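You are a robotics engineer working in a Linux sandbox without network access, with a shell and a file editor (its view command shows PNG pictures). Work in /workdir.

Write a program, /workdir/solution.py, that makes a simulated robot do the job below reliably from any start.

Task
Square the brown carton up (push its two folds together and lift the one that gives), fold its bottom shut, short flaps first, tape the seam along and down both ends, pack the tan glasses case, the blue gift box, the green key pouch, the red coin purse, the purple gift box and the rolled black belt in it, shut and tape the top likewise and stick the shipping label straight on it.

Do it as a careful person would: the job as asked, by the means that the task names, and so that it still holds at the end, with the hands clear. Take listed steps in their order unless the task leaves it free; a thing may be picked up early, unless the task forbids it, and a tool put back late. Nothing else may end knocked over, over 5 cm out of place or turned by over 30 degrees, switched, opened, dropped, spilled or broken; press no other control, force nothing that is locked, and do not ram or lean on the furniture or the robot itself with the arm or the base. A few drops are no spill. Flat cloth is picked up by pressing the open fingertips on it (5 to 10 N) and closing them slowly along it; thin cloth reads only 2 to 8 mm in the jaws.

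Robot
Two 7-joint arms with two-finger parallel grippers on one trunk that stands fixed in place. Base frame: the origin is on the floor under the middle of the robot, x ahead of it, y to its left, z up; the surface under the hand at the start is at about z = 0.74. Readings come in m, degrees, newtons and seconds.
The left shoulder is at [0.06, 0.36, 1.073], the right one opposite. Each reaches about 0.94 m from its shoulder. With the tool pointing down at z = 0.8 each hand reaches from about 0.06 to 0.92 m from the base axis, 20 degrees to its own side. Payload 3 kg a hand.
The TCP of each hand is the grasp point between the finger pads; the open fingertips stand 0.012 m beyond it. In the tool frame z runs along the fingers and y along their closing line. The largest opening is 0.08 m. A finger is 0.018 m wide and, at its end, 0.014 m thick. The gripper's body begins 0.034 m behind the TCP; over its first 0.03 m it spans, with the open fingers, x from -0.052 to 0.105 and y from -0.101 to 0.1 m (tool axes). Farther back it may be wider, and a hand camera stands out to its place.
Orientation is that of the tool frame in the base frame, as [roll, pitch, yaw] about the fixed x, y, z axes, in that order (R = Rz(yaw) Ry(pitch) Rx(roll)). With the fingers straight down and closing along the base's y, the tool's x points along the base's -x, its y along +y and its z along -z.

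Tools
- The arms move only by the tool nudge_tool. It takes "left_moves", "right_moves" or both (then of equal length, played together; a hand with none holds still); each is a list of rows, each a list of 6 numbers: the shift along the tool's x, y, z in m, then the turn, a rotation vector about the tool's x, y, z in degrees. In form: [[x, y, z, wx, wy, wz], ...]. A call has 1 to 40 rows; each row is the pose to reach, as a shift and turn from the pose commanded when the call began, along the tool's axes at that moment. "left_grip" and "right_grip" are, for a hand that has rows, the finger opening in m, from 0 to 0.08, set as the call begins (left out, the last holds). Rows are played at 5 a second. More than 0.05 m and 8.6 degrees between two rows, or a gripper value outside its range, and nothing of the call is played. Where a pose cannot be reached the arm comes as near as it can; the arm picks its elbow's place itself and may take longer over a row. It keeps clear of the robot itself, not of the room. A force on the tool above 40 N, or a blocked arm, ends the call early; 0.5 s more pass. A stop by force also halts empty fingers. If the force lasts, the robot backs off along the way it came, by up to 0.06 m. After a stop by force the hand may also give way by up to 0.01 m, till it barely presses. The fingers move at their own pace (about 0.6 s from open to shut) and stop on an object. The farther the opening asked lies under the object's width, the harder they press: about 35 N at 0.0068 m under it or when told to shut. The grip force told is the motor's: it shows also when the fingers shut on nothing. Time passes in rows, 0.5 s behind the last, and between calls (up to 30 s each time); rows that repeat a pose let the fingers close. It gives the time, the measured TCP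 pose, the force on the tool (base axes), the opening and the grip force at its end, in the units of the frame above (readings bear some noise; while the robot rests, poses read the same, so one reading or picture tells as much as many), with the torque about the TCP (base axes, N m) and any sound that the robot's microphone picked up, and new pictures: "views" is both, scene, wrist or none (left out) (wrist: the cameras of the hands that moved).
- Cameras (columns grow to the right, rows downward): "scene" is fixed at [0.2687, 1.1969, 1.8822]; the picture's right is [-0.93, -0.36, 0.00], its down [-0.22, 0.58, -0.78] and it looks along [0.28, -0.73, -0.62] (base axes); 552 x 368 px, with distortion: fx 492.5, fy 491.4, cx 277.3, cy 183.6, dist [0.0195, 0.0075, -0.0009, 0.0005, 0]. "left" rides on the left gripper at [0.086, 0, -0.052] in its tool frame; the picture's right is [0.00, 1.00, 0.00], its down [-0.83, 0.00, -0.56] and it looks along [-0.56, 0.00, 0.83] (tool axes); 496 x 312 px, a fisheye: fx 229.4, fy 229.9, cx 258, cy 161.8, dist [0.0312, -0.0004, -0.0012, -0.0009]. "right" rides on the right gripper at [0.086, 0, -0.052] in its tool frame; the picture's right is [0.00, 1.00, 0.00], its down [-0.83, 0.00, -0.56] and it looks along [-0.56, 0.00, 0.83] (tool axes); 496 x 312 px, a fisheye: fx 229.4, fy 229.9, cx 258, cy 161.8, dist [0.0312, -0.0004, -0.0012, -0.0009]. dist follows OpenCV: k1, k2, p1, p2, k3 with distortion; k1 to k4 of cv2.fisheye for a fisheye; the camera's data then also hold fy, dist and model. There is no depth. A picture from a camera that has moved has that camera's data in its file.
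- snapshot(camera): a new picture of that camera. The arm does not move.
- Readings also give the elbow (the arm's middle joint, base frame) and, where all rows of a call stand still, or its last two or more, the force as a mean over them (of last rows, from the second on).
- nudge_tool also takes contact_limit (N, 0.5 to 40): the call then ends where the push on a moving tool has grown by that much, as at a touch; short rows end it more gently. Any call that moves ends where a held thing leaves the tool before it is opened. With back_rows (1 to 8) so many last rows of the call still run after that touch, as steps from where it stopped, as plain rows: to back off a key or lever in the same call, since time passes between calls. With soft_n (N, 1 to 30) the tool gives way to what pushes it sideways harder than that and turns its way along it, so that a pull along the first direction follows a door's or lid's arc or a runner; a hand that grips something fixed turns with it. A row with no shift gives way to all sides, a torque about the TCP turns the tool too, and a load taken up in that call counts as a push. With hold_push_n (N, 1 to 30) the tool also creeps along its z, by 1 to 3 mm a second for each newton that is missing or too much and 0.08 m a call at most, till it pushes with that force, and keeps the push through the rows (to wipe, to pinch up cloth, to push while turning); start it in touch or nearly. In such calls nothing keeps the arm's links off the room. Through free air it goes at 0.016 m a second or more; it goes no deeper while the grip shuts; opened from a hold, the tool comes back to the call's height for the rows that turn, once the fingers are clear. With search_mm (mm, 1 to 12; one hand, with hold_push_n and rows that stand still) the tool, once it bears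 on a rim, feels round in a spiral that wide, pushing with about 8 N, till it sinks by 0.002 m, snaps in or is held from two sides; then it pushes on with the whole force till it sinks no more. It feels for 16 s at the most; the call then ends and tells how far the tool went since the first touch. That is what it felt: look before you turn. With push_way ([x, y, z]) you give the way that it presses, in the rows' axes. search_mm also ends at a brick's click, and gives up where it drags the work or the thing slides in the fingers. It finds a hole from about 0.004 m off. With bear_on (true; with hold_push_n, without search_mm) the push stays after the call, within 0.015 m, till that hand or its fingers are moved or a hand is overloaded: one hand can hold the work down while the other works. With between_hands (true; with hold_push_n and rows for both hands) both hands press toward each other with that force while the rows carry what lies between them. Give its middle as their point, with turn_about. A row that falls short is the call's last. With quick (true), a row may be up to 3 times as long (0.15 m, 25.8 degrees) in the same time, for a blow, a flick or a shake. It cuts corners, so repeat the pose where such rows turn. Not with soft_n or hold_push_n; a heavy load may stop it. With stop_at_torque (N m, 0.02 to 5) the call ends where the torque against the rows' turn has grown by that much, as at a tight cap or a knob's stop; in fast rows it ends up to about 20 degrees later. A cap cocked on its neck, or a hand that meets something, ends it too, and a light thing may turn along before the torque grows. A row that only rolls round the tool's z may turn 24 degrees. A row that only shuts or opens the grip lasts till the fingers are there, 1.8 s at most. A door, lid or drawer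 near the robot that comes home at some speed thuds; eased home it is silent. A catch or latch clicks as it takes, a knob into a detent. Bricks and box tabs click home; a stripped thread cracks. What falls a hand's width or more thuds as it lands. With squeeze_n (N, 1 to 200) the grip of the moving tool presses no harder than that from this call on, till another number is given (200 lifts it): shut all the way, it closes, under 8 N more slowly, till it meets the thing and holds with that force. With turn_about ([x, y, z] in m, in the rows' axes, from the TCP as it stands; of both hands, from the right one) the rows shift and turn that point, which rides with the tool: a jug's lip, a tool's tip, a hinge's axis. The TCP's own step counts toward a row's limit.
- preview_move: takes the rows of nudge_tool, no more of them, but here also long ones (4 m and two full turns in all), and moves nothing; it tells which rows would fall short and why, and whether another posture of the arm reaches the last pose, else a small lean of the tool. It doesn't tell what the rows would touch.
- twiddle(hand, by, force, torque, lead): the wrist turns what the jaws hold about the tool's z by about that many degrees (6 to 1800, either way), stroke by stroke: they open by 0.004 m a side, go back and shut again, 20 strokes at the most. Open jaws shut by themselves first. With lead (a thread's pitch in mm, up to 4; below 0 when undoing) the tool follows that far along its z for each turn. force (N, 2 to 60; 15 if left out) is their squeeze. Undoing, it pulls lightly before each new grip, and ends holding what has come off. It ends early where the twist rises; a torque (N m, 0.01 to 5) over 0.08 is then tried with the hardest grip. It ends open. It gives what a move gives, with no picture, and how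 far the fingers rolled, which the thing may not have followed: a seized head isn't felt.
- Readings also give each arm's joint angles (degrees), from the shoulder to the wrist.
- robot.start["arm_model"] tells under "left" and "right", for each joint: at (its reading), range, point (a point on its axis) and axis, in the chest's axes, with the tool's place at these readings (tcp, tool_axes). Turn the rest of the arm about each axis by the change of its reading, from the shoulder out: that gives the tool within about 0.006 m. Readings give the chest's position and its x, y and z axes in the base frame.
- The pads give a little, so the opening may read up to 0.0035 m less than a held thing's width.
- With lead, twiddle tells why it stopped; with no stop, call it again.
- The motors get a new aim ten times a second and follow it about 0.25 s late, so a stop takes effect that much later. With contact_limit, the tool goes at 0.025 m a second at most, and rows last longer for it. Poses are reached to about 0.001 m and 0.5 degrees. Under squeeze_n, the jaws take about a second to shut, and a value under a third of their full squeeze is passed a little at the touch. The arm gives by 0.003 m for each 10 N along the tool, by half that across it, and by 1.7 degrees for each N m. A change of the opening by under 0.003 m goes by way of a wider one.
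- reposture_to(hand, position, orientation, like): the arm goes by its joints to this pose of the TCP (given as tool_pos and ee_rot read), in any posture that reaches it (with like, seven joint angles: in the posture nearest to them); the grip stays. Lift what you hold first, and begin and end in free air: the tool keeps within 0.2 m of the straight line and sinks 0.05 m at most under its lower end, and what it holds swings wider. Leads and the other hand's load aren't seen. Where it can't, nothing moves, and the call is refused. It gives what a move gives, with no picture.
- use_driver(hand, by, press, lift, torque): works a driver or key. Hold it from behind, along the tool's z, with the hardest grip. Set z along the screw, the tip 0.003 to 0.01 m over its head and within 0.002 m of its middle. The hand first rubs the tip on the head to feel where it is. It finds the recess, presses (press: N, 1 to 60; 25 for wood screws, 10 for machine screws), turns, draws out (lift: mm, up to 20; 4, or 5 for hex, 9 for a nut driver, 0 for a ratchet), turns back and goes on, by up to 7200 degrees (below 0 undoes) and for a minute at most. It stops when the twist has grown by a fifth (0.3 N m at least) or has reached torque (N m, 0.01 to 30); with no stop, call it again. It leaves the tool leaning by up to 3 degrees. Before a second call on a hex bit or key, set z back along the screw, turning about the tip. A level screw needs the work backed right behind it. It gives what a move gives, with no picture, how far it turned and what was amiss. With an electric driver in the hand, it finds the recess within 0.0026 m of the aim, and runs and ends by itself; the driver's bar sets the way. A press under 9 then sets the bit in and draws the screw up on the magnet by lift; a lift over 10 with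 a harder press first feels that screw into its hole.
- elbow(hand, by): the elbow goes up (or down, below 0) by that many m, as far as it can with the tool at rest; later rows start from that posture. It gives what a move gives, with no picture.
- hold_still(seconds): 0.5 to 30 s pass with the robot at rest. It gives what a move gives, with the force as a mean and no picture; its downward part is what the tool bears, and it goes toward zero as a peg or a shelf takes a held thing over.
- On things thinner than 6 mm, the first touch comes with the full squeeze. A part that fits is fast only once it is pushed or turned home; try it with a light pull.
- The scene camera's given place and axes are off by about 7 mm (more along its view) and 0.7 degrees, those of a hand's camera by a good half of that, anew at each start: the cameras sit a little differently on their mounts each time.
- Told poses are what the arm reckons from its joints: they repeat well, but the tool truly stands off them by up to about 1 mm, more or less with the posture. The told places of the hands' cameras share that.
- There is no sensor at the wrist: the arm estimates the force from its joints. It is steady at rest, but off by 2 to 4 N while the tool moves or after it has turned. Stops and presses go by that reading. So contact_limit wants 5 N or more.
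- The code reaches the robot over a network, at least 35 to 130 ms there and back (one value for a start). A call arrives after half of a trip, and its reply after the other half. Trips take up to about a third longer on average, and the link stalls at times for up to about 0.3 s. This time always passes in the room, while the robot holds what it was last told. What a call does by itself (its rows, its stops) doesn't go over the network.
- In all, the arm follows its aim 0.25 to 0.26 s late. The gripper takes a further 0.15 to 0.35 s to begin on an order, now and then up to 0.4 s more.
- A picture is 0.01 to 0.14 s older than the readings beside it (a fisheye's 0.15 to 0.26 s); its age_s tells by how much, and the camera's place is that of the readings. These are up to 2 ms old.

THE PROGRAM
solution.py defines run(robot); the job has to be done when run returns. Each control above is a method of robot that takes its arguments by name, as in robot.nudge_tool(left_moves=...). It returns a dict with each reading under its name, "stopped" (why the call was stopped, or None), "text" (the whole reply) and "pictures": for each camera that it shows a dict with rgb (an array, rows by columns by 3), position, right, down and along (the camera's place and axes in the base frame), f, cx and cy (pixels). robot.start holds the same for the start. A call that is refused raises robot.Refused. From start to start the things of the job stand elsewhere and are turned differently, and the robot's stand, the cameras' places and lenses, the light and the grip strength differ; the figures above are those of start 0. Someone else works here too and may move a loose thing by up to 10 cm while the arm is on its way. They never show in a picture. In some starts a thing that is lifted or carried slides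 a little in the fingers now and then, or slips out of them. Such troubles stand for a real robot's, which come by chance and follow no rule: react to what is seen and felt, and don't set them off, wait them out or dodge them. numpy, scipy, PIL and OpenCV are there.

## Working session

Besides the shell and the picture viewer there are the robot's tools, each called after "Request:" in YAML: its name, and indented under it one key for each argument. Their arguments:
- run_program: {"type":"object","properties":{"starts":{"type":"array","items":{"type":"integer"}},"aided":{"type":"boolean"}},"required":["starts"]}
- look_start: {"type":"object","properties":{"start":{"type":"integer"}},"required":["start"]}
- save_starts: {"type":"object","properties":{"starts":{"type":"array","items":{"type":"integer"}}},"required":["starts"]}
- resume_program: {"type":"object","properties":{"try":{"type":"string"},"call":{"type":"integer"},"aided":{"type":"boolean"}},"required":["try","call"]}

Start 0 reads:
clock: 0.0
left_tool_pos: [0.5601, 0.1728, 1.0381]
left_ee_rot: [180.0, 0.0, 180.0]
left_wrist_force: [0.0, 0.0, 0.0]
left_torque: [0.0, 0.0, 0.0]
left_grip_width: 0.08
left_grasp_force: 0.0
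left_joint angles: [15.7, -0.3, 4.9, 124.0, 0.0, 56.3, 20.6]
left_elbow: [0.136, 0.3319, 1.3891]
right_tool_pos: [0.6131, -0.3249, 1.0096]
right_ee_rot: [-180.0, 0.0, 179.9]
right_wrist_force: [0.0, 0.0, 0.0]
right_torque: [0.0, 0.0, 0.0]
right_grip_width: 0.08
right_grasp_force: 0.1
right_joint angles: [5.0, 5.0, -1.4, 121.9, 0.2, 53.2, 3.6]
right_elbow: [0.1691, -0.352, 1.3808]
chest position: [-0.0001, -0.0001, 1.0731]
chest axes: [[1.0, 0.0, 0.0], [0.0, 1.0, 0.0], [0.0, 0.0, 1.0]]
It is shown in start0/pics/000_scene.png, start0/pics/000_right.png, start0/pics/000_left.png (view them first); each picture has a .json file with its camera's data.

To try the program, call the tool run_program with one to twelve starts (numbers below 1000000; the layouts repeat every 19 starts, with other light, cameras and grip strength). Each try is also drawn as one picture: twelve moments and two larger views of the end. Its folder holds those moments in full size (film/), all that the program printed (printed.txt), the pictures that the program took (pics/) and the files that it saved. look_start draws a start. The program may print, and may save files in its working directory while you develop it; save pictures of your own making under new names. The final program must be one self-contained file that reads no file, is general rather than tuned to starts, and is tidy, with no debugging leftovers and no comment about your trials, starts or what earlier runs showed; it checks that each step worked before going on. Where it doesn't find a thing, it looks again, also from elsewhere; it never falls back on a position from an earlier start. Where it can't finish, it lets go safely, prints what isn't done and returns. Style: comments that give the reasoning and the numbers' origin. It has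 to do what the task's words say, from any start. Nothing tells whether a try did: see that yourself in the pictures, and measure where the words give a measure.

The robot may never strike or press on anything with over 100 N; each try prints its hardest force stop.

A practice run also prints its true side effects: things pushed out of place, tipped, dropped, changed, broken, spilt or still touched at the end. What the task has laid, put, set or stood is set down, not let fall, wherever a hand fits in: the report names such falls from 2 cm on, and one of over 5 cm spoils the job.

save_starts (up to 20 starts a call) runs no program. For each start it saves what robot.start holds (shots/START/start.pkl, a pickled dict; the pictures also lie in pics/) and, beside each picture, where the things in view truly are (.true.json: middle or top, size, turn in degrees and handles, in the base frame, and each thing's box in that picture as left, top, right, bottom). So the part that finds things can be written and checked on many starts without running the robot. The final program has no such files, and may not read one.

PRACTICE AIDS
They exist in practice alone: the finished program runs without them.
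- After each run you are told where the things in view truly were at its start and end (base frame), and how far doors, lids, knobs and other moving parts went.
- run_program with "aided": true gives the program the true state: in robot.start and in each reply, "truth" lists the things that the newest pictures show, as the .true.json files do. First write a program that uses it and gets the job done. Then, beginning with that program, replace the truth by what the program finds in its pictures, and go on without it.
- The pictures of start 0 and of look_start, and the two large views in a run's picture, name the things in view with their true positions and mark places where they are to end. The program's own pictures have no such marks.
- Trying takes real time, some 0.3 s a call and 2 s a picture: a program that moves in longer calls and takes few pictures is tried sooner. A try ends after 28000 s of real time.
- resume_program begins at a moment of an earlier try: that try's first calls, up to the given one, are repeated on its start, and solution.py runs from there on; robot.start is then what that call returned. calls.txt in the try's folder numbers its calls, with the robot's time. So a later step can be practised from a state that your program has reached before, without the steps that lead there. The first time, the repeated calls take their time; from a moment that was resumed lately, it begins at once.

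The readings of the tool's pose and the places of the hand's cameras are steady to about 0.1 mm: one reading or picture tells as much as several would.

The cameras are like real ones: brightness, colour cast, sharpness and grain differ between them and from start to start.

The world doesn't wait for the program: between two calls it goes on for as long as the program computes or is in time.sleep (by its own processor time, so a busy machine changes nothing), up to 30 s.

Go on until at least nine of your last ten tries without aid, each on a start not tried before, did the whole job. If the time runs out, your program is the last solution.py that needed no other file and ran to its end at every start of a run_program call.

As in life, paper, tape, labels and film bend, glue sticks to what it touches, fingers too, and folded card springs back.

```bash
cd /workdir; ls -laR . | head -50; cat start0/pics/*.json; nproc; free -g; python3 -V
```

```text
.:
total 16
drwxr-xr-x  4 agent agent 4096 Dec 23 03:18 .
drwxr-xr-x 22 root  root  4096 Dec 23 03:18 ..
drwxr-xr-x  2 agent agent 4096 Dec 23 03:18 pics
drwxr-xr-x  3 agent agent 4096 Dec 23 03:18 start0

./pics:
total 8
drwxr-xr-x 2 agent agent 4096 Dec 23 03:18 .
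drwxr-xr-x 4 agent agent 4096 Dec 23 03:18 ..

./start0:
total 12
drwxr-xr-x 3 agent agent 4096 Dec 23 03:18 .
drwxr-xr-x 4 agent agent 4096 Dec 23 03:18 ..
drwxr-xr-x 2 agent agent 4096 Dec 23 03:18 pics

./start0/pics:
total 796
drwxr-xr-x 2 agent agent   4096 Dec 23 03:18 .
drwxr-xr-x 3 agent agent   4096 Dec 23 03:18 ..
-rw-r--r-- 1 agent agent    273 Jan  1  1970 000_left.json
-rw-r--r-- 1 agent agent 259751 Jan  1  1970 000_left.png
-rw-r--r-- 1 agent agent    272 Jan  1  1970 000_right.json
-rw-r--r-- 1 agent agent 218252 Jan  1  1970 000_right.png
-rw-r--r-- 1 agent agent    276 Jan  1  1970 000_scene.json
-rw-r--r-- 1 agent agent 310058 Jan  1  1970 000_scene.png
{"position": [0.4733, 0.1727, 1.0904], "right": [-0.0003, 1.0, 0.0001], "down": [0.8267, 0.0002, 0.5627], "along": [0.5627, 0.0002, -0.8267], "f": 229.4, "cx": 258.0, "cy": 161.8, "fy": 229.9, "dist": [0.0312, -0.0004, -0.0012, -0.0009], "model": "fisheye", "age_s": 0.199}{"position": [0.5277, -0.3246, 1.0629], "right": [0.0022, 1.0, 0.0], "down": [0.8269, -0.0018, 0.5623], "along": [0.5623, -0.0012, -0.8269], "f": 229.4, "cx": 258.0, "cy": 161.8, "fy": 229.9, "dist": [0.0312, -0.0004, -0.0012, -0.0009], "model": "fisheye", "age_s": 0.203}{"position": [0.2687, 1.1969, 1.8822], "right": [-0.9326, -0.3608, 0.0], "down": [-0.2241, 0.5792, -0.7838], "along": [0.2828, -0.731, -0.6211], "f": 492.5, "cx": 277.3, "cy": 183.6, "fy": 491.4, "dist": [0.0195, 0.0075, -0.0009, 0.0005, 0], "model": "radial", "age_s": 0.041}2
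               total        used        free      shared  buff/cache   available
Mem:               3           0           3           0           0           3
Swap:              0           0           0
Python 3.13.15
```

View /workdir/start0/pics/000_scene.png

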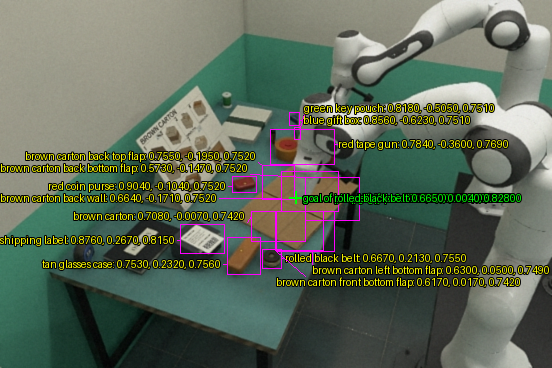

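View /workdir/start0/pics/000_right.png

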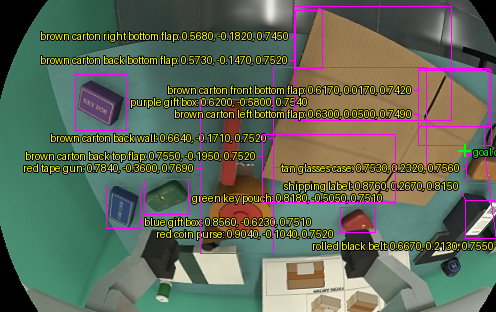

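View /workdir/start0/pics/000_left.png

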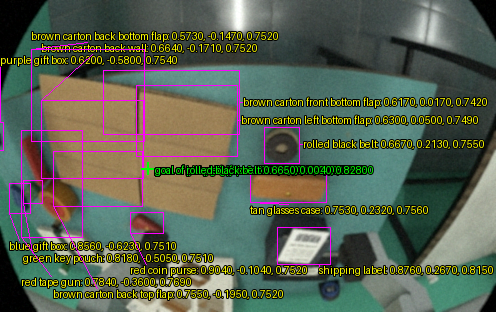

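Request:
save_starts:
  starts: [0,1,2,3,4,5,6,7,8,9,10,11,12,13,14,15,16,17,18]

```text
shots/0: start.pkl, pics/000_scene.true.json, pics/000_right.true.json, pics/000_left.true.json
shots/1: start.pkl, pics/000_scene.true.json, pics/000_right.true.json, pics/000_left.true.json
shots/2: start.pkl, pics/000_scene.true.json, pics/000_right.true.json, pics/000_left.true.json
shots/3: start.pkl, pics/000_scene.true.json, pics/000_right.true.json, pics/000_left.true.json
shots/4: start.pkl, pics/000_scene.true.json, pics/000_right.true.json, pics/000_left.true.json
shots/5: start.pkl, pics/000_scene.true.json, pics/000_right.true.json, pics/000_left.true.json
shots/6: start.pkl, pics/000_scene.true.json, pics/000_right.true.json, pics/000_left.true.json
shots/7: start.pkl, pics/000_scene.true.json, pics/000_right.true.json, pics/000_left.true.json
shots/8: start.pkl, pics/000_scene.true.json, pics/000_right.true.json, pics/000_left.true.json
shots/9: start.pkl, pics/000_scene.true.json, pics/000_right.true.json, pics/000_left.true.json
shots/10: start.pkl, pics/000_scene.true.json, pics/000_right.true.json, pics/000_left.true.json
shots/11: start.pkl, pics/000_scene.true.json, pics/000_right.true.json, pics/000_left.true.json
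shots/12: start.pkl, pics/000_scene.true.json, pics/000_right.true.json, pics/000_left.true.json
shots/13: start.pkl, pics/000_scene.true.json, pics/000_right.true.json, pics/000_left.true.json
shots/14: start.pkl, pics/000_scene.true.json, pics/000_right.true.json, pics/000_left.true.json
shots/15: start.pkl, pics/000_scene.true.json, pics/000_right.true.json, pics/000_left.true.json
shots/16: start.pkl, pics/000_scene.true.json, pics/000_right.true.json, pics/000_left.true.json
shots/17: start.pkl, pics/000_scene.true.json, pics/000_right.true.json, pics/000_left.true.json
shots/18: start.pkl, pics/000_scene.true.json, pics/000_right.true.json, pics/000_left.true.json
```

```bash
cd /workdir; ls shots/0 shots/0/pics; python3 -c "
import json,pickle
for c in ['scene','left','right']:
    d=json.load(open(f'shots/0/pics/000_{c}.true.json'))
    print(c)
    if isinstance(d,dict):
        for k,v in d.items(): print(' ',k,v)
    else:
        for e in d: print(' ',e)
s=pickle.load(open('shots/0/start.pkl','rb'))
for k,v in s.items():
    if k!='pictures': print(k,':',v)
for k,v in s['pictures'].items():
    print(k,{a:(b if a!='rgb' else b.shape) for a,b in v.items()})
"; pip list 2>/dev/null
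```

```text
shots/0:
pics
start.pkl

shots/0/pics:
000_left.json
000_left.png
000_left.true.json
000_right.json
000_right.png
000_right.true.json
000_scene.json
000_scene.png
000_scene.true.json
scene
  time_s 0.0
  things [{'name': 'brown carton', 'centre': [0.708, -0.007, 0.742], 'size': [0.24, 0.101, 0.004], 'yaw': -105.0, 'tilt': 0, 'foot_top_z': [0.74, 0.743], 'box': [251, 211, 305, 241]}, {'name': 'tan glasses case', 'centre': [0.753, 0.232, 0.756], 'size': [0.134, 0.049, 0.032], 'yaw': 85.0, 'tilt': 0, 'foot_top_z': [0.74, 0.772], 'box': [227, 237, 260, 274]}, {'name': 'brown carton inside', 'top': [0.665, 0.004, 0.828], 'size': [0.228, 0.158], 'yaw': -105.0}, {'name': 'blue gift box', 'centre': [0.856, -0.623, 0.751], 'size': [0.095, 0.058, 0.022], 'yaw': 150.0, 'tilt': 0, 'foot_top_z': [0.74, 0.762], 'box': [289, 112, 299, 125]}, {'name': 'green key pouch', 'centre': [0.818, -0.505, 0.751], 'size': [0.084, 0.04, 0.022], 'yaw': -62.0, 'tilt': 0, 'foot_top_z': [0.74, 0.762], 'box': [294, 127, 300, 139]}, {'name': 'red coin purse', 'centre': [0.904, -0.104, 0.752], 'size': [0.074, 0.05, 0.024], 'yaw': -137.0, 'tilt': 0, 'foot_top_z': [0.74, 0.764], 'box': [232, 176, 256, 192]}, {'name': 'purple gift box', 'centre': [0.62, -0.58, 0.754], 'size': [0.07, 0.045, 0.028], 'yaw': 58.0, 'tilt': 0, 'foot_top_z': [0.74, 0.768]}, {'name': 'rolled black belt', 'centre': [0.667, 0.213, 0.755], 'size': [0.056, 0.056, 0.03], 'yaw': -47.0, 'tilt': 0, 'foot_top_z': [0.74, 0.77], 'box': [262, 249, 281, 268]}, {'name': 'shipping label', 'centre': [0.876, 0.267, 0.815], 'size': [0.076, 0.114, 0.0], 'yaw': -102.0, 'tilt': 0, 'foot_top_z': [0.814, 0.816], 'box': [180, 224, 224, 253]}, {'name': 'brown carton right bottom flap', 'centre': [0.568, -0.182, 0.745], 'handles': [[0.542, -0.147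, 0.744]], 'moves': 'turns', 'axis': [0.26, 0.97, -0.03], 'pivot': [0.61, -0.193, 0.745], 'now': -0.0, 'shut_open': [90.0, 0.0]}, {'name': 'brown carton back wall', 'centre': [0.664, -0.171, 0.752], 'moves': 'turns', 'axis': [-0.97, 0.26, 0.0], 'pivot': [0.633, -0.287, 0.75], 'now': 178.0, 'shut_open': [90.0, 0.0], 'box': [281, 171, 338, 211]}, {'name': 'red tape gun', 'centre': [0.784, -0.36, 0.769], 'size': [0.307, 0.125, 0.058], 'yaw': -8.0, 'tilt': 0, 'foot_top_z': [0.74, 0.798], 'handles': [[0.689, -0.364, 0.769]], 'box': [270, 129, 334, 164]}, {'name': 'brown carton back bottom flap', 'centre': [0.573, -0.147, 0.752], 'handles': [[0.53, -0.176, 0.752]], 'moves': 'turns', 'axis': [-0.26, -0.97, 0.0], 'pivot': [0.615, -0.158, 0.752], 'now': 0.0, 'shut_open': [90.0, 0.0], 'box': [305, 177, 359, 220]}, {'name': 'brown carton back top flap', 'centre': [0.755, -0.195, 0.752], 'handles': [[0.788, -0.204, 0.752]], 'moves': 'turns', 'axis': [0.26, 0.97, 0.0], 'pivot': [0.713, -0.184, 0.752], 'now': 0.0, 'shut_open': [90.0, 0.0], 'box': [262, 165, 294, 199]}, {'name': 'brown carton left bottom flap', 'centre': [0.63, 0.05, 0.749], 'handles': [[0.589, 0.033, 0.75]], 'moves': 'turns', 'axis': [-0.26, -0.97, 0.03], 'pivot': [0.671, 0.039, 0.749], 'now': 0.0, 'shut_open': [90.0, 0.0], 'box': [275, 211, 323, 250]}, {'name': 'brown carton front bottom flap', 'centre': [0.617, 0.017, 0.742], 'handles': [[0.593, 0.064, 0.742]], 'moves': 'turns', 'axis': [0.26, 0.97, 0.0], 'pivot': [0.659, 0.006, 0.742], 'now': 0.0, 'shut_open': [90.0, 0.0], 'box': [276, 211, 334, 251]}]
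left
  time_s 0.0
  things [{'name': 'brown carton', 'centre': [0.708, -0.007, 0.742], 'size': [0.24, 0.101, 0.004], 'yaw': -105.0, 'tilt': 0, 'foot_top_z': [0.74, 0.743]}, {'name': 'tan glasses case', 'centre': [0.753, 0.232, 0.756], 'size': [0.134, 0.049, 0.032], 'yaw': 85.0, 'tilt': 0, 'foot_top_z': [0.74, 0.772], 'box': [250, 167, 326, 202]}, {'name': 'brown carton inside', 'top': [0.665, 0.004, 0.828], 'size': [0.228, 0.158], 'yaw': -105.0}, {'name': 'blue gift box', 'centre': [0.856, -0.623, 0.751], 'size': [0.095, 0.058, 0.022], 'yaw': 150.0, 'tilt': 0, 'foot_top_z': [0.74, 0.762], 'box': [9, 183, 30, 213]}, {'name': 'green key pouch', 'centre': [0.818, -0.505, 0.751], 'size': [0.084, 0.04, 0.022], 'yaw': -62.0, 'tilt': 0, 'foot_top_z': [0.74, 0.762], 'box': [23, 180, 42, 203]}, {'name': 'red coin purse', 'centre': [0.904, -0.104, 0.752], 'size': [0.074, 0.05, 0.024], 'yaw': -137.0, 'tilt': 0, 'foot_top_z': [0.74, 0.764], 'box': [130, 212, 163, 233]}, {'name': 'purple gift box', 'centre': [0.62, -0.58, 0.754], 'size': [0.07, 0.045, 0.028], 'yaw': 58.0, 'tilt': 0, 'foot_top_z': [0.74, 0.768], 'box': [-11, 122, 3, 150]}, {'name': 'rolled black belt', 'centre': [0.667, 0.213, 0.755], 'size': [0.056, 0.056, 0.03], 'yaw': -47.0, 'tilt': 0, 'foot_top_z': [0.74, 0.77], 'box': [264, 127, 299, 163]}, {'name': 'shipping label', 'centre': [0.876, 0.267, 0.815], 'size': [0.076, 0.114, 0.0], 'yaw': -102.0, 'tilt': 0, 'foot_top_z': [0.814, 0.816], 'box': [277, 227, 330, 264]}, {'name': 'brown carton right bottom flap', 'centre': [0.568, -0.182, 0.745], 'handles': [[0.542, -0.147, 0.744]], 'moves': 'turns', 'axis': [0.26, 0.97, -0.03], 'pivot': [0.61, -0.193, 0.745], 'now': -0.0, 'shut_open': [90.0, 0.0]}, {'name': 'brown carton back wall', 'centre': [0.664, -0.171, 0.752], 'moves':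 'turns', 'axis': [-0.97, 0.26, 0.0], 'pivot': [0.633, -0.287, 0.75], 'now': 178.0, 'shut_open': [90.0, 0.0], 'box': [41, 100, 143, 178]}, {'name': 'red tape gun', 'centre': [0.784, -0.36, 0.769], 'size': [0.307, 0.125, 0.058], 'yaw': -8.0, 'tilt': 0, 'foot_top_z': [0.74, 0.798], 'handles': [[0.689, -0.364, 0.769]], 'box': [21, 130, 82, 237]}, {'name': 'brown carton back bottom flap', 'centre': [0.573, -0.147, 0.752], 'handles': [[0.53, -0.176, 0.752]], 'moves': 'turns', 'axis': [-0.26, -0.97, 0.0], 'pivot': [0.615, -0.158, 0.752], 'now': 0.0, 'shut_open': [90.0, 0.0], 'box': [31, 49, 144, 141]}, {'name': 'brown carton back top flap', 'centre': [0.755, -0.195, 0.752], 'handles': [[0.788, -0.204, 0.752]], 'moves': 'turns', 'axis': [0.26, 0.97, 0.0], 'pivot': [0.713, -0.184, 0.752], 'now': 0.0, 'shut_open': [90.0, 0.0], 'box': [53, 151, 142, 206]}, {'name': 'brown carton left bottom flap', 'centre': [0.63, 0.05, 0.749], 'handles': [[0.589, 0.033, 0.75]], 'moves': 'turns', 'axis': [-0.26, -0.97, 0.03], 'pivot': [0.671, 0.039, 0.749], 'now': 0.0, 'shut_open': [90.0, 0.0], 'box': [136, 85, 237, 156]}, {'name': 'brown carton front bottom flap', 'centre': [0.617, 0.017, 0.742], 'handles': [[0.593, 0.064, 0.742]], 'moves': 'turns', 'axis': [0.26, 0.97, 0.0], 'pivot': [0.659, 0.006, 0.742], 'now': 0.0, 'shut_open': [90.0, 0.0], 'box': [103, 70, 239, 134]}]
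right
  time_s 0.0
  things [{'name': 'brown carton', 'centre': [0.708, -0.007, 0.742], 'size': [0.24, 0.101, 0.004], 'yaw': -105.0, 'tilt': 0, 'foot_top_z': [0.74, 0.743]}, {'name': 'tan glasses case', 'centre': [0.753, 0.232, 0.756], 'size': [0.134, 0.049, 0.032], 'yaw': 85.0, 'tilt': 0, 'foot_top_z': [0.74, 0.772], 'box': [466, 154, 506, 183]}, {'name': 'brown carton inside', 'top': [0.665, 0.004, 0.828], 'size': [0.228, 0.158], 'yaw': -105.0}, {'name': 'blue gift box', 'centre': [0.856, -0.623, 0.751], 'size': [0.095, 0.058, 0.022], 'yaw': 150.0, 'tilt': 0, 'foot_top_z': [0.74, 0.762], 'box': [106, 185, 140, 228]}, {'name': 'green key pouch', 'centre': [0.818, -0.505, 0.751], 'size': [0.084, 0.04, 0.022], 'yaw': -62.0, 'tilt': 0, 'foot_top_z': [0.74, 0.762], 'box': [144, 179, 188, 214]}, {'name': 'red coin purse', 'centre': [0.904, -0.104, 0.752], 'size': [0.074, 0.05, 0.024], 'yaw': -137.0, 'tilt': 0, 'foot_top_z': [0.74, 0.764], 'box': [340, 207, 375, 232]}, {'name': 'purple gift box', 'centre': [0.62, -0.58, 0.754], 'size': [0.07, 0.045, 0.028], 'yaw': 58.0, 'tilt': 0, 'foot_top_z': [0.74, 0.768], 'box': [75, 74, 126, 130]}, {'name': 'rolled black belt', 'centre': [0.667, 0.213, 0.755], 'size': [0.056, 0.056, 0.03], 'yaw': -47.0, 'tilt': 0, 'foot_top_z': [0.74, 0.77], 'box': [484, 121, 510, 151]}, {'name': 'shipping label', 'centre': [0.876, 0.267, 0.815], 'size': [0.076, 0.114, 0.0], 'yaw': -102.0, 'tilt': 0, 'foot_top_z': [0.814, 0.816], 'box': [465, 200, 503, 238]}, {'name': 'brown carton right bottom flap', 'centre': [0.568, -0.182, 0.745], 'handles': [[0.542, -0.147, 0.744]], 'moves': 'turns', 'axis': [0.26, 0.97, -0.03], 'pivot': [0.61, -0.193, 0.745], 'now': -0.0, 'shut_open': [90.0, 0.0], 'box': [295, 10, 322, 68]}, {'name': 'brown carton back wall', 'centre':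 [0.664, -0.171, 0.752], 'moves': 'turns', 'axis': [-0.97, 0.26, 0.0], 'pivot': [0.633, -0.287, 0.75], 'now': 178.0, 'shut_open': [90.0, 0.0], 'box': [273, 67, 426, 167]}, {'name': 'red tape gun', 'centre': [0.784, -0.36, 0.769], 'size': [0.307, 0.125, 0.058], 'yaw': -8.0, 'tilt': 0, 'foot_top_z': [0.74, 0.798], 'handles': [[0.689, -0.364, 0.769]], 'box': [200, 99, 273, 253]}, {'name': 'brown carton back bottom flap', 'centre': [0.573, -0.147, 0.752], 'handles': [[0.53, -0.176, 0.752]], 'moves': 'turns', 'axis': [-0.26, -0.97, 0.0], 'pivot': [0.615, -0.158, 0.752], 'now': 0.0, 'shut_open': [90.0, 0.0], 'box': [294, 6, 451, 120]}, {'name': 'brown carton back top flap', 'centre': [0.755, -0.195, 0.752], 'handles': [[0.788, -0.204, 0.752]], 'moves': 'turns', 'axis': [0.26, 0.97, 0.0], 'pivot': [0.713, -0.184, 0.752], 'now': 0.0, 'shut_open': [90.0, 0.0], 'box': [262, 134, 395, 202]}, {'name': 'brown carton left bottom flap', 'centre': [0.63, 0.05, 0.749], 'handles': [[0.589, 0.033, 0.75]], 'moves': 'turns', 'axis': [-0.26, -0.97, 0.03], 'pivot': [0.671, 0.039, 0.749], 'now': 0.0, 'shut_open': [90.0, 0.0], 'box': [418, 70, 491, 145]}, {'name': 'brown carton front bottom flap', 'centre': [0.617, 0.017, 0.742], 'handles': [[0.593, 0.064, 0.742]], 'moves': 'turns', 'axis': [0.26, 0.97, 0.0], 'pivot': [0.659, 0.006, 0.742], 'now': 0.0, 'shut_open': [90.0, 0.0], 'box': [418, 68, 489, 126]}]
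stopped : None
text : clock: 0.0
left_tool_pos: [0.5601, 0.1728, 1.0381]
left_ee_rot: [180.0, 0.0, 180.0]
left_wrist_force: [0.0, 0.0, 0.0]
left_torque: [0.0, 0.0, 0.0]
left_grip_width: 0.08
left_grasp_force: 0.0
left_joint angles: [15.7, -0.3, 4.9, 124.0, 0.0, 56.3, 20.6]
left_elbow: [0.136, 0.3319, 1.3891]
right_tool_pos: [0.6131, -0.3249, 1.0096]
right_ee_rot: [-180.0, 0.0, 179.9]
right_wrist_force: [0.0, 0.0, 0.0]
right_torque: [0.0, 0.0, 0.0]
right_grip_width: 0.08
right_grasp_force: 0.1
right_joint angles: [5.0, 5.0, -1.4, 121.9, 0.2, 53.2, 3.6]
right_elbow: [0.1691, -0.352, 1.3808]
chest position: [-0.0001, -0.0001, 1.0731]
chest axes: [[1.0, 0.0, 0.0], [0.0, 1.0, 0.0], [0.0, 0.0, 1.0]]
clock : 0.0
left_tool_pos : [0.5601, 0.1728, 1.0381]
left_ee_rot : [180.0, 0.0, 180.0]
left_wrist_force : [0.0, 0.0, 0.0]
left_torque : [0.0, 0.0, 0.0]
left_grip_width : 0.08
left_grasp_force : 0.0
left_joint angles : [15.7, -0.3, 4.9, 124.0, 0.0, 56.3, 20.6]
left_elbow : [0.136, 0.3319, 1.3891]
right_tool_pos : [0.6131, -0.3249, 1.0096]
right_ee_rot : [-180.0, 0.0, 179.9]
right_wrist_force : [0.0, 0.0, 0.0]
right_torque : [0.0, 0.0, 0.0]
right_grip_width : 0.08
right_grasp_force : 0.1
right_joint angles : [5.0, 5.0, -1.4, 121.9, 0.2, 53.2, 3.6]
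right_elbow : [0.1691, -0.352, 1.3808]
chest position : [-0.0001, -0.0001, 1.0731]
chest axes : [[1.0, 0.0, 0.0], [0.0, 1.0, 0.0], [0.0, 0.0, 1.0]]
arm_model : {'left': {'at': [15.66, -0.33, 4.86, 124.0, 0.03, 56.31, 20.55], 'range': [[-164.0, 164.0], [-99.0, 99.0], [-164.0, 164.0], [6.0, 174.0], [-164.0, 164.0], [-33.0, 179.0], [-209.0, 119.0]], 'point': [[0.06, 0.36, 0.0], [0.06, 0.36, 0.0], [0.0583, 0.3605, 0.316], [0.1355, 0.3316, 0.3165], [0.4777, 0.2036, 0.1722], [0.4777, 0.2036, 0.1722], [0.5601, 0.1727, 0.0652]], 'axis': [[0.0, 0.0, -1.0], [0.27, 0.9629, 0.0], [0.0055, -0.0015, -1.0], [0.3506, 0.9365, 0.0005], [-0.7795, 0.2915, 0.5544], [0.3504, 0.9366, 0.0001], [-0.0004, 0.0001, 1.0]], 'slides': [False, False, False, False, False, False, False], 'tcp': [0.5602, 0.1727, -0.0348], 'tool_axes': [[-1.0, -0.0008, -0.0004], [-0.0008, 1.0, -0.0001], [0.0004, -0.0001, -1.0]]}, 'right': {'at': [4.99, 4.96, -1.38, 121.86, 0.16, 53.16, 3.62], 'range': [[-164.0, 164.0], [-99.0, 99.0], [-164.0, 164.0], [6.0, 174.0], [-164.0, 164.0], [-33.0, 179.0], [-209.0, 119.0]], 'point': [[0.06, -0.36, 0.0], [0.06, -0.36, 0.0], [0.0872, -0.3576, 0.3148], [0.1692, -0.3525, 0.3077], [0.5254, -0.3303, 0.1436], [0.5254, -0.3303, 0.1436], [0.6133, -0.3249, 0.0366]], 'axis': [[0.0, 0.0, 1.0], [-0.0869, 0.9962, 0.0], [0.0861, 0.0075, 0.9963], [-0.0631, 0.998, -0.0021], [0.799, 0.0493, -0.5993], [-0.0614, 0.9981, 0.0002], [0.0003, 0.0002, -1.0]], 'slides': [False, False, False, False, False, False, False], 'tcp': [0.6133, -0.3248, -0.0634], 'tool_axes': [[-1.0, 0.0017, -0.0003], [0.0017, 1.0, 0.0002], [0.0003, 0.0002, -1.0]]}}
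scene {'position': array([0.2687, 1.1969, 1.8822]), 'right': array([-0.9326, -0.3608,  0.    ]), 'down': array([-0.2241,  0.5792, -0.7838]), 'along': array([ 0.2828, -0.731 , -0.6211]), 'f': 492.5, 'cx': 277.3, 'cy': 183.6, 'fy': 491.4, 'dist': array([ 0.0195,  0.0075, -0.0009,  0.0005,  0.    ]), 'model': 'radial', 'age_s': 0.041, 'rgb': (368, 552, 3)}
right {'position': array([ 0.5277, -0.3246,  1.0629]), 'right': array([0.0022, 1.    , 0.    ]), 'down': array([ 0.8269, -0.0018,  0.5623]), 'along': array([ 0.5623, -0.0012, -0.8269]), 'f': 229.4, 'cx': 258.0, 'cy': 161.8, 'fy': 229.9, 'dist': array([ 0.0312, -0.0004, -0.0012, -0.0009]), 'model': 'fisheye', 'age_s': 0.203, 'rgb': (312, 496, 3)}
left {'position': array([0.4733, 0.1727, 1.0904]), 'right': array([-3.e-04,  1.e+00,  1.e-04]), 'down': array([8.267e-01, 2.000e-04, 5.627e-01]), 'along': array([ 5.627e-01,  2.000e-04, -8.267e-01]), 'f': 229.4, 'cx': 258.0, 'cy': 161.8, 'fy': 229.9, 'dist': array([ 0.0312, -0.0004, -0.0012, -0.0009]), 'model': 'fisheye', 'age_s': 0.199, 'rgb': (312, 496, 3)}
```

```bash
cd /workdir; mkdir -p v; cat > /tmp/m.py <<'E'
import pickle,numpy as np,cv2
from PIL import Image
S=[pickle.load(open(f'shots/{i}/start.pkl','rb')) for i in range(19)]
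for cam in ['scene']:
  for part in range(2):
    ims=[S[i]['pictures'][cam]['rgb'].copy() for i in range(part*9,part*9+9)]
    for k,im in enumerate(ims): cv2.putText(im,str(part*9+k),(5,25),0,0.9,(255,255,0),2)
    Image.fromarray(np.vstack([np.hstack(ims[r*3:r*3+3]) for r in range(3)])).save(f'v/{cam}{part}.png')
im=S[0]['pictures']['scene']['rgb']
Image.fromarray(im[70:330,80:400]).resize((1600,1300),Image.LANCZOS).save('v/s0.png')
Image.fromarray(S[0]['pictures']['right']['rgb']).resize((1488,936),Image.LANCZOS).save('v/r0.png')
E
python3 /tmp/m.py; python3 -c "import cv2,scipy,numpy;print(cv2.__version__,scipy.__version__,numpy.__version__)"; python3 -c "import mujoco"; python3 -c "import matplotlib"; python3 -c "import torch"; which gcc g++
```

```text
4.12.0 1.16.1 2.3.5Traceback (most recent call last):
  File "<string>", line 1, in <module>
    import matplotlib
ModuleNotFoundError: No module named 'matplotlib'
Traceback (most recent call last):
  File "<string>", line 1, in <module>
    import torch
ModuleNotFoundError: No module named 'torch'
which: no gcc in (/usr/local/sbin:/usr/local/bin:/usr/sbin:/usr/bin:/sbin:/bin)
which: no g++ in (/usr/local/sbin:/usr/local/bin:/usr/sbin:/usr/bin:/sbin:/bin)
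```

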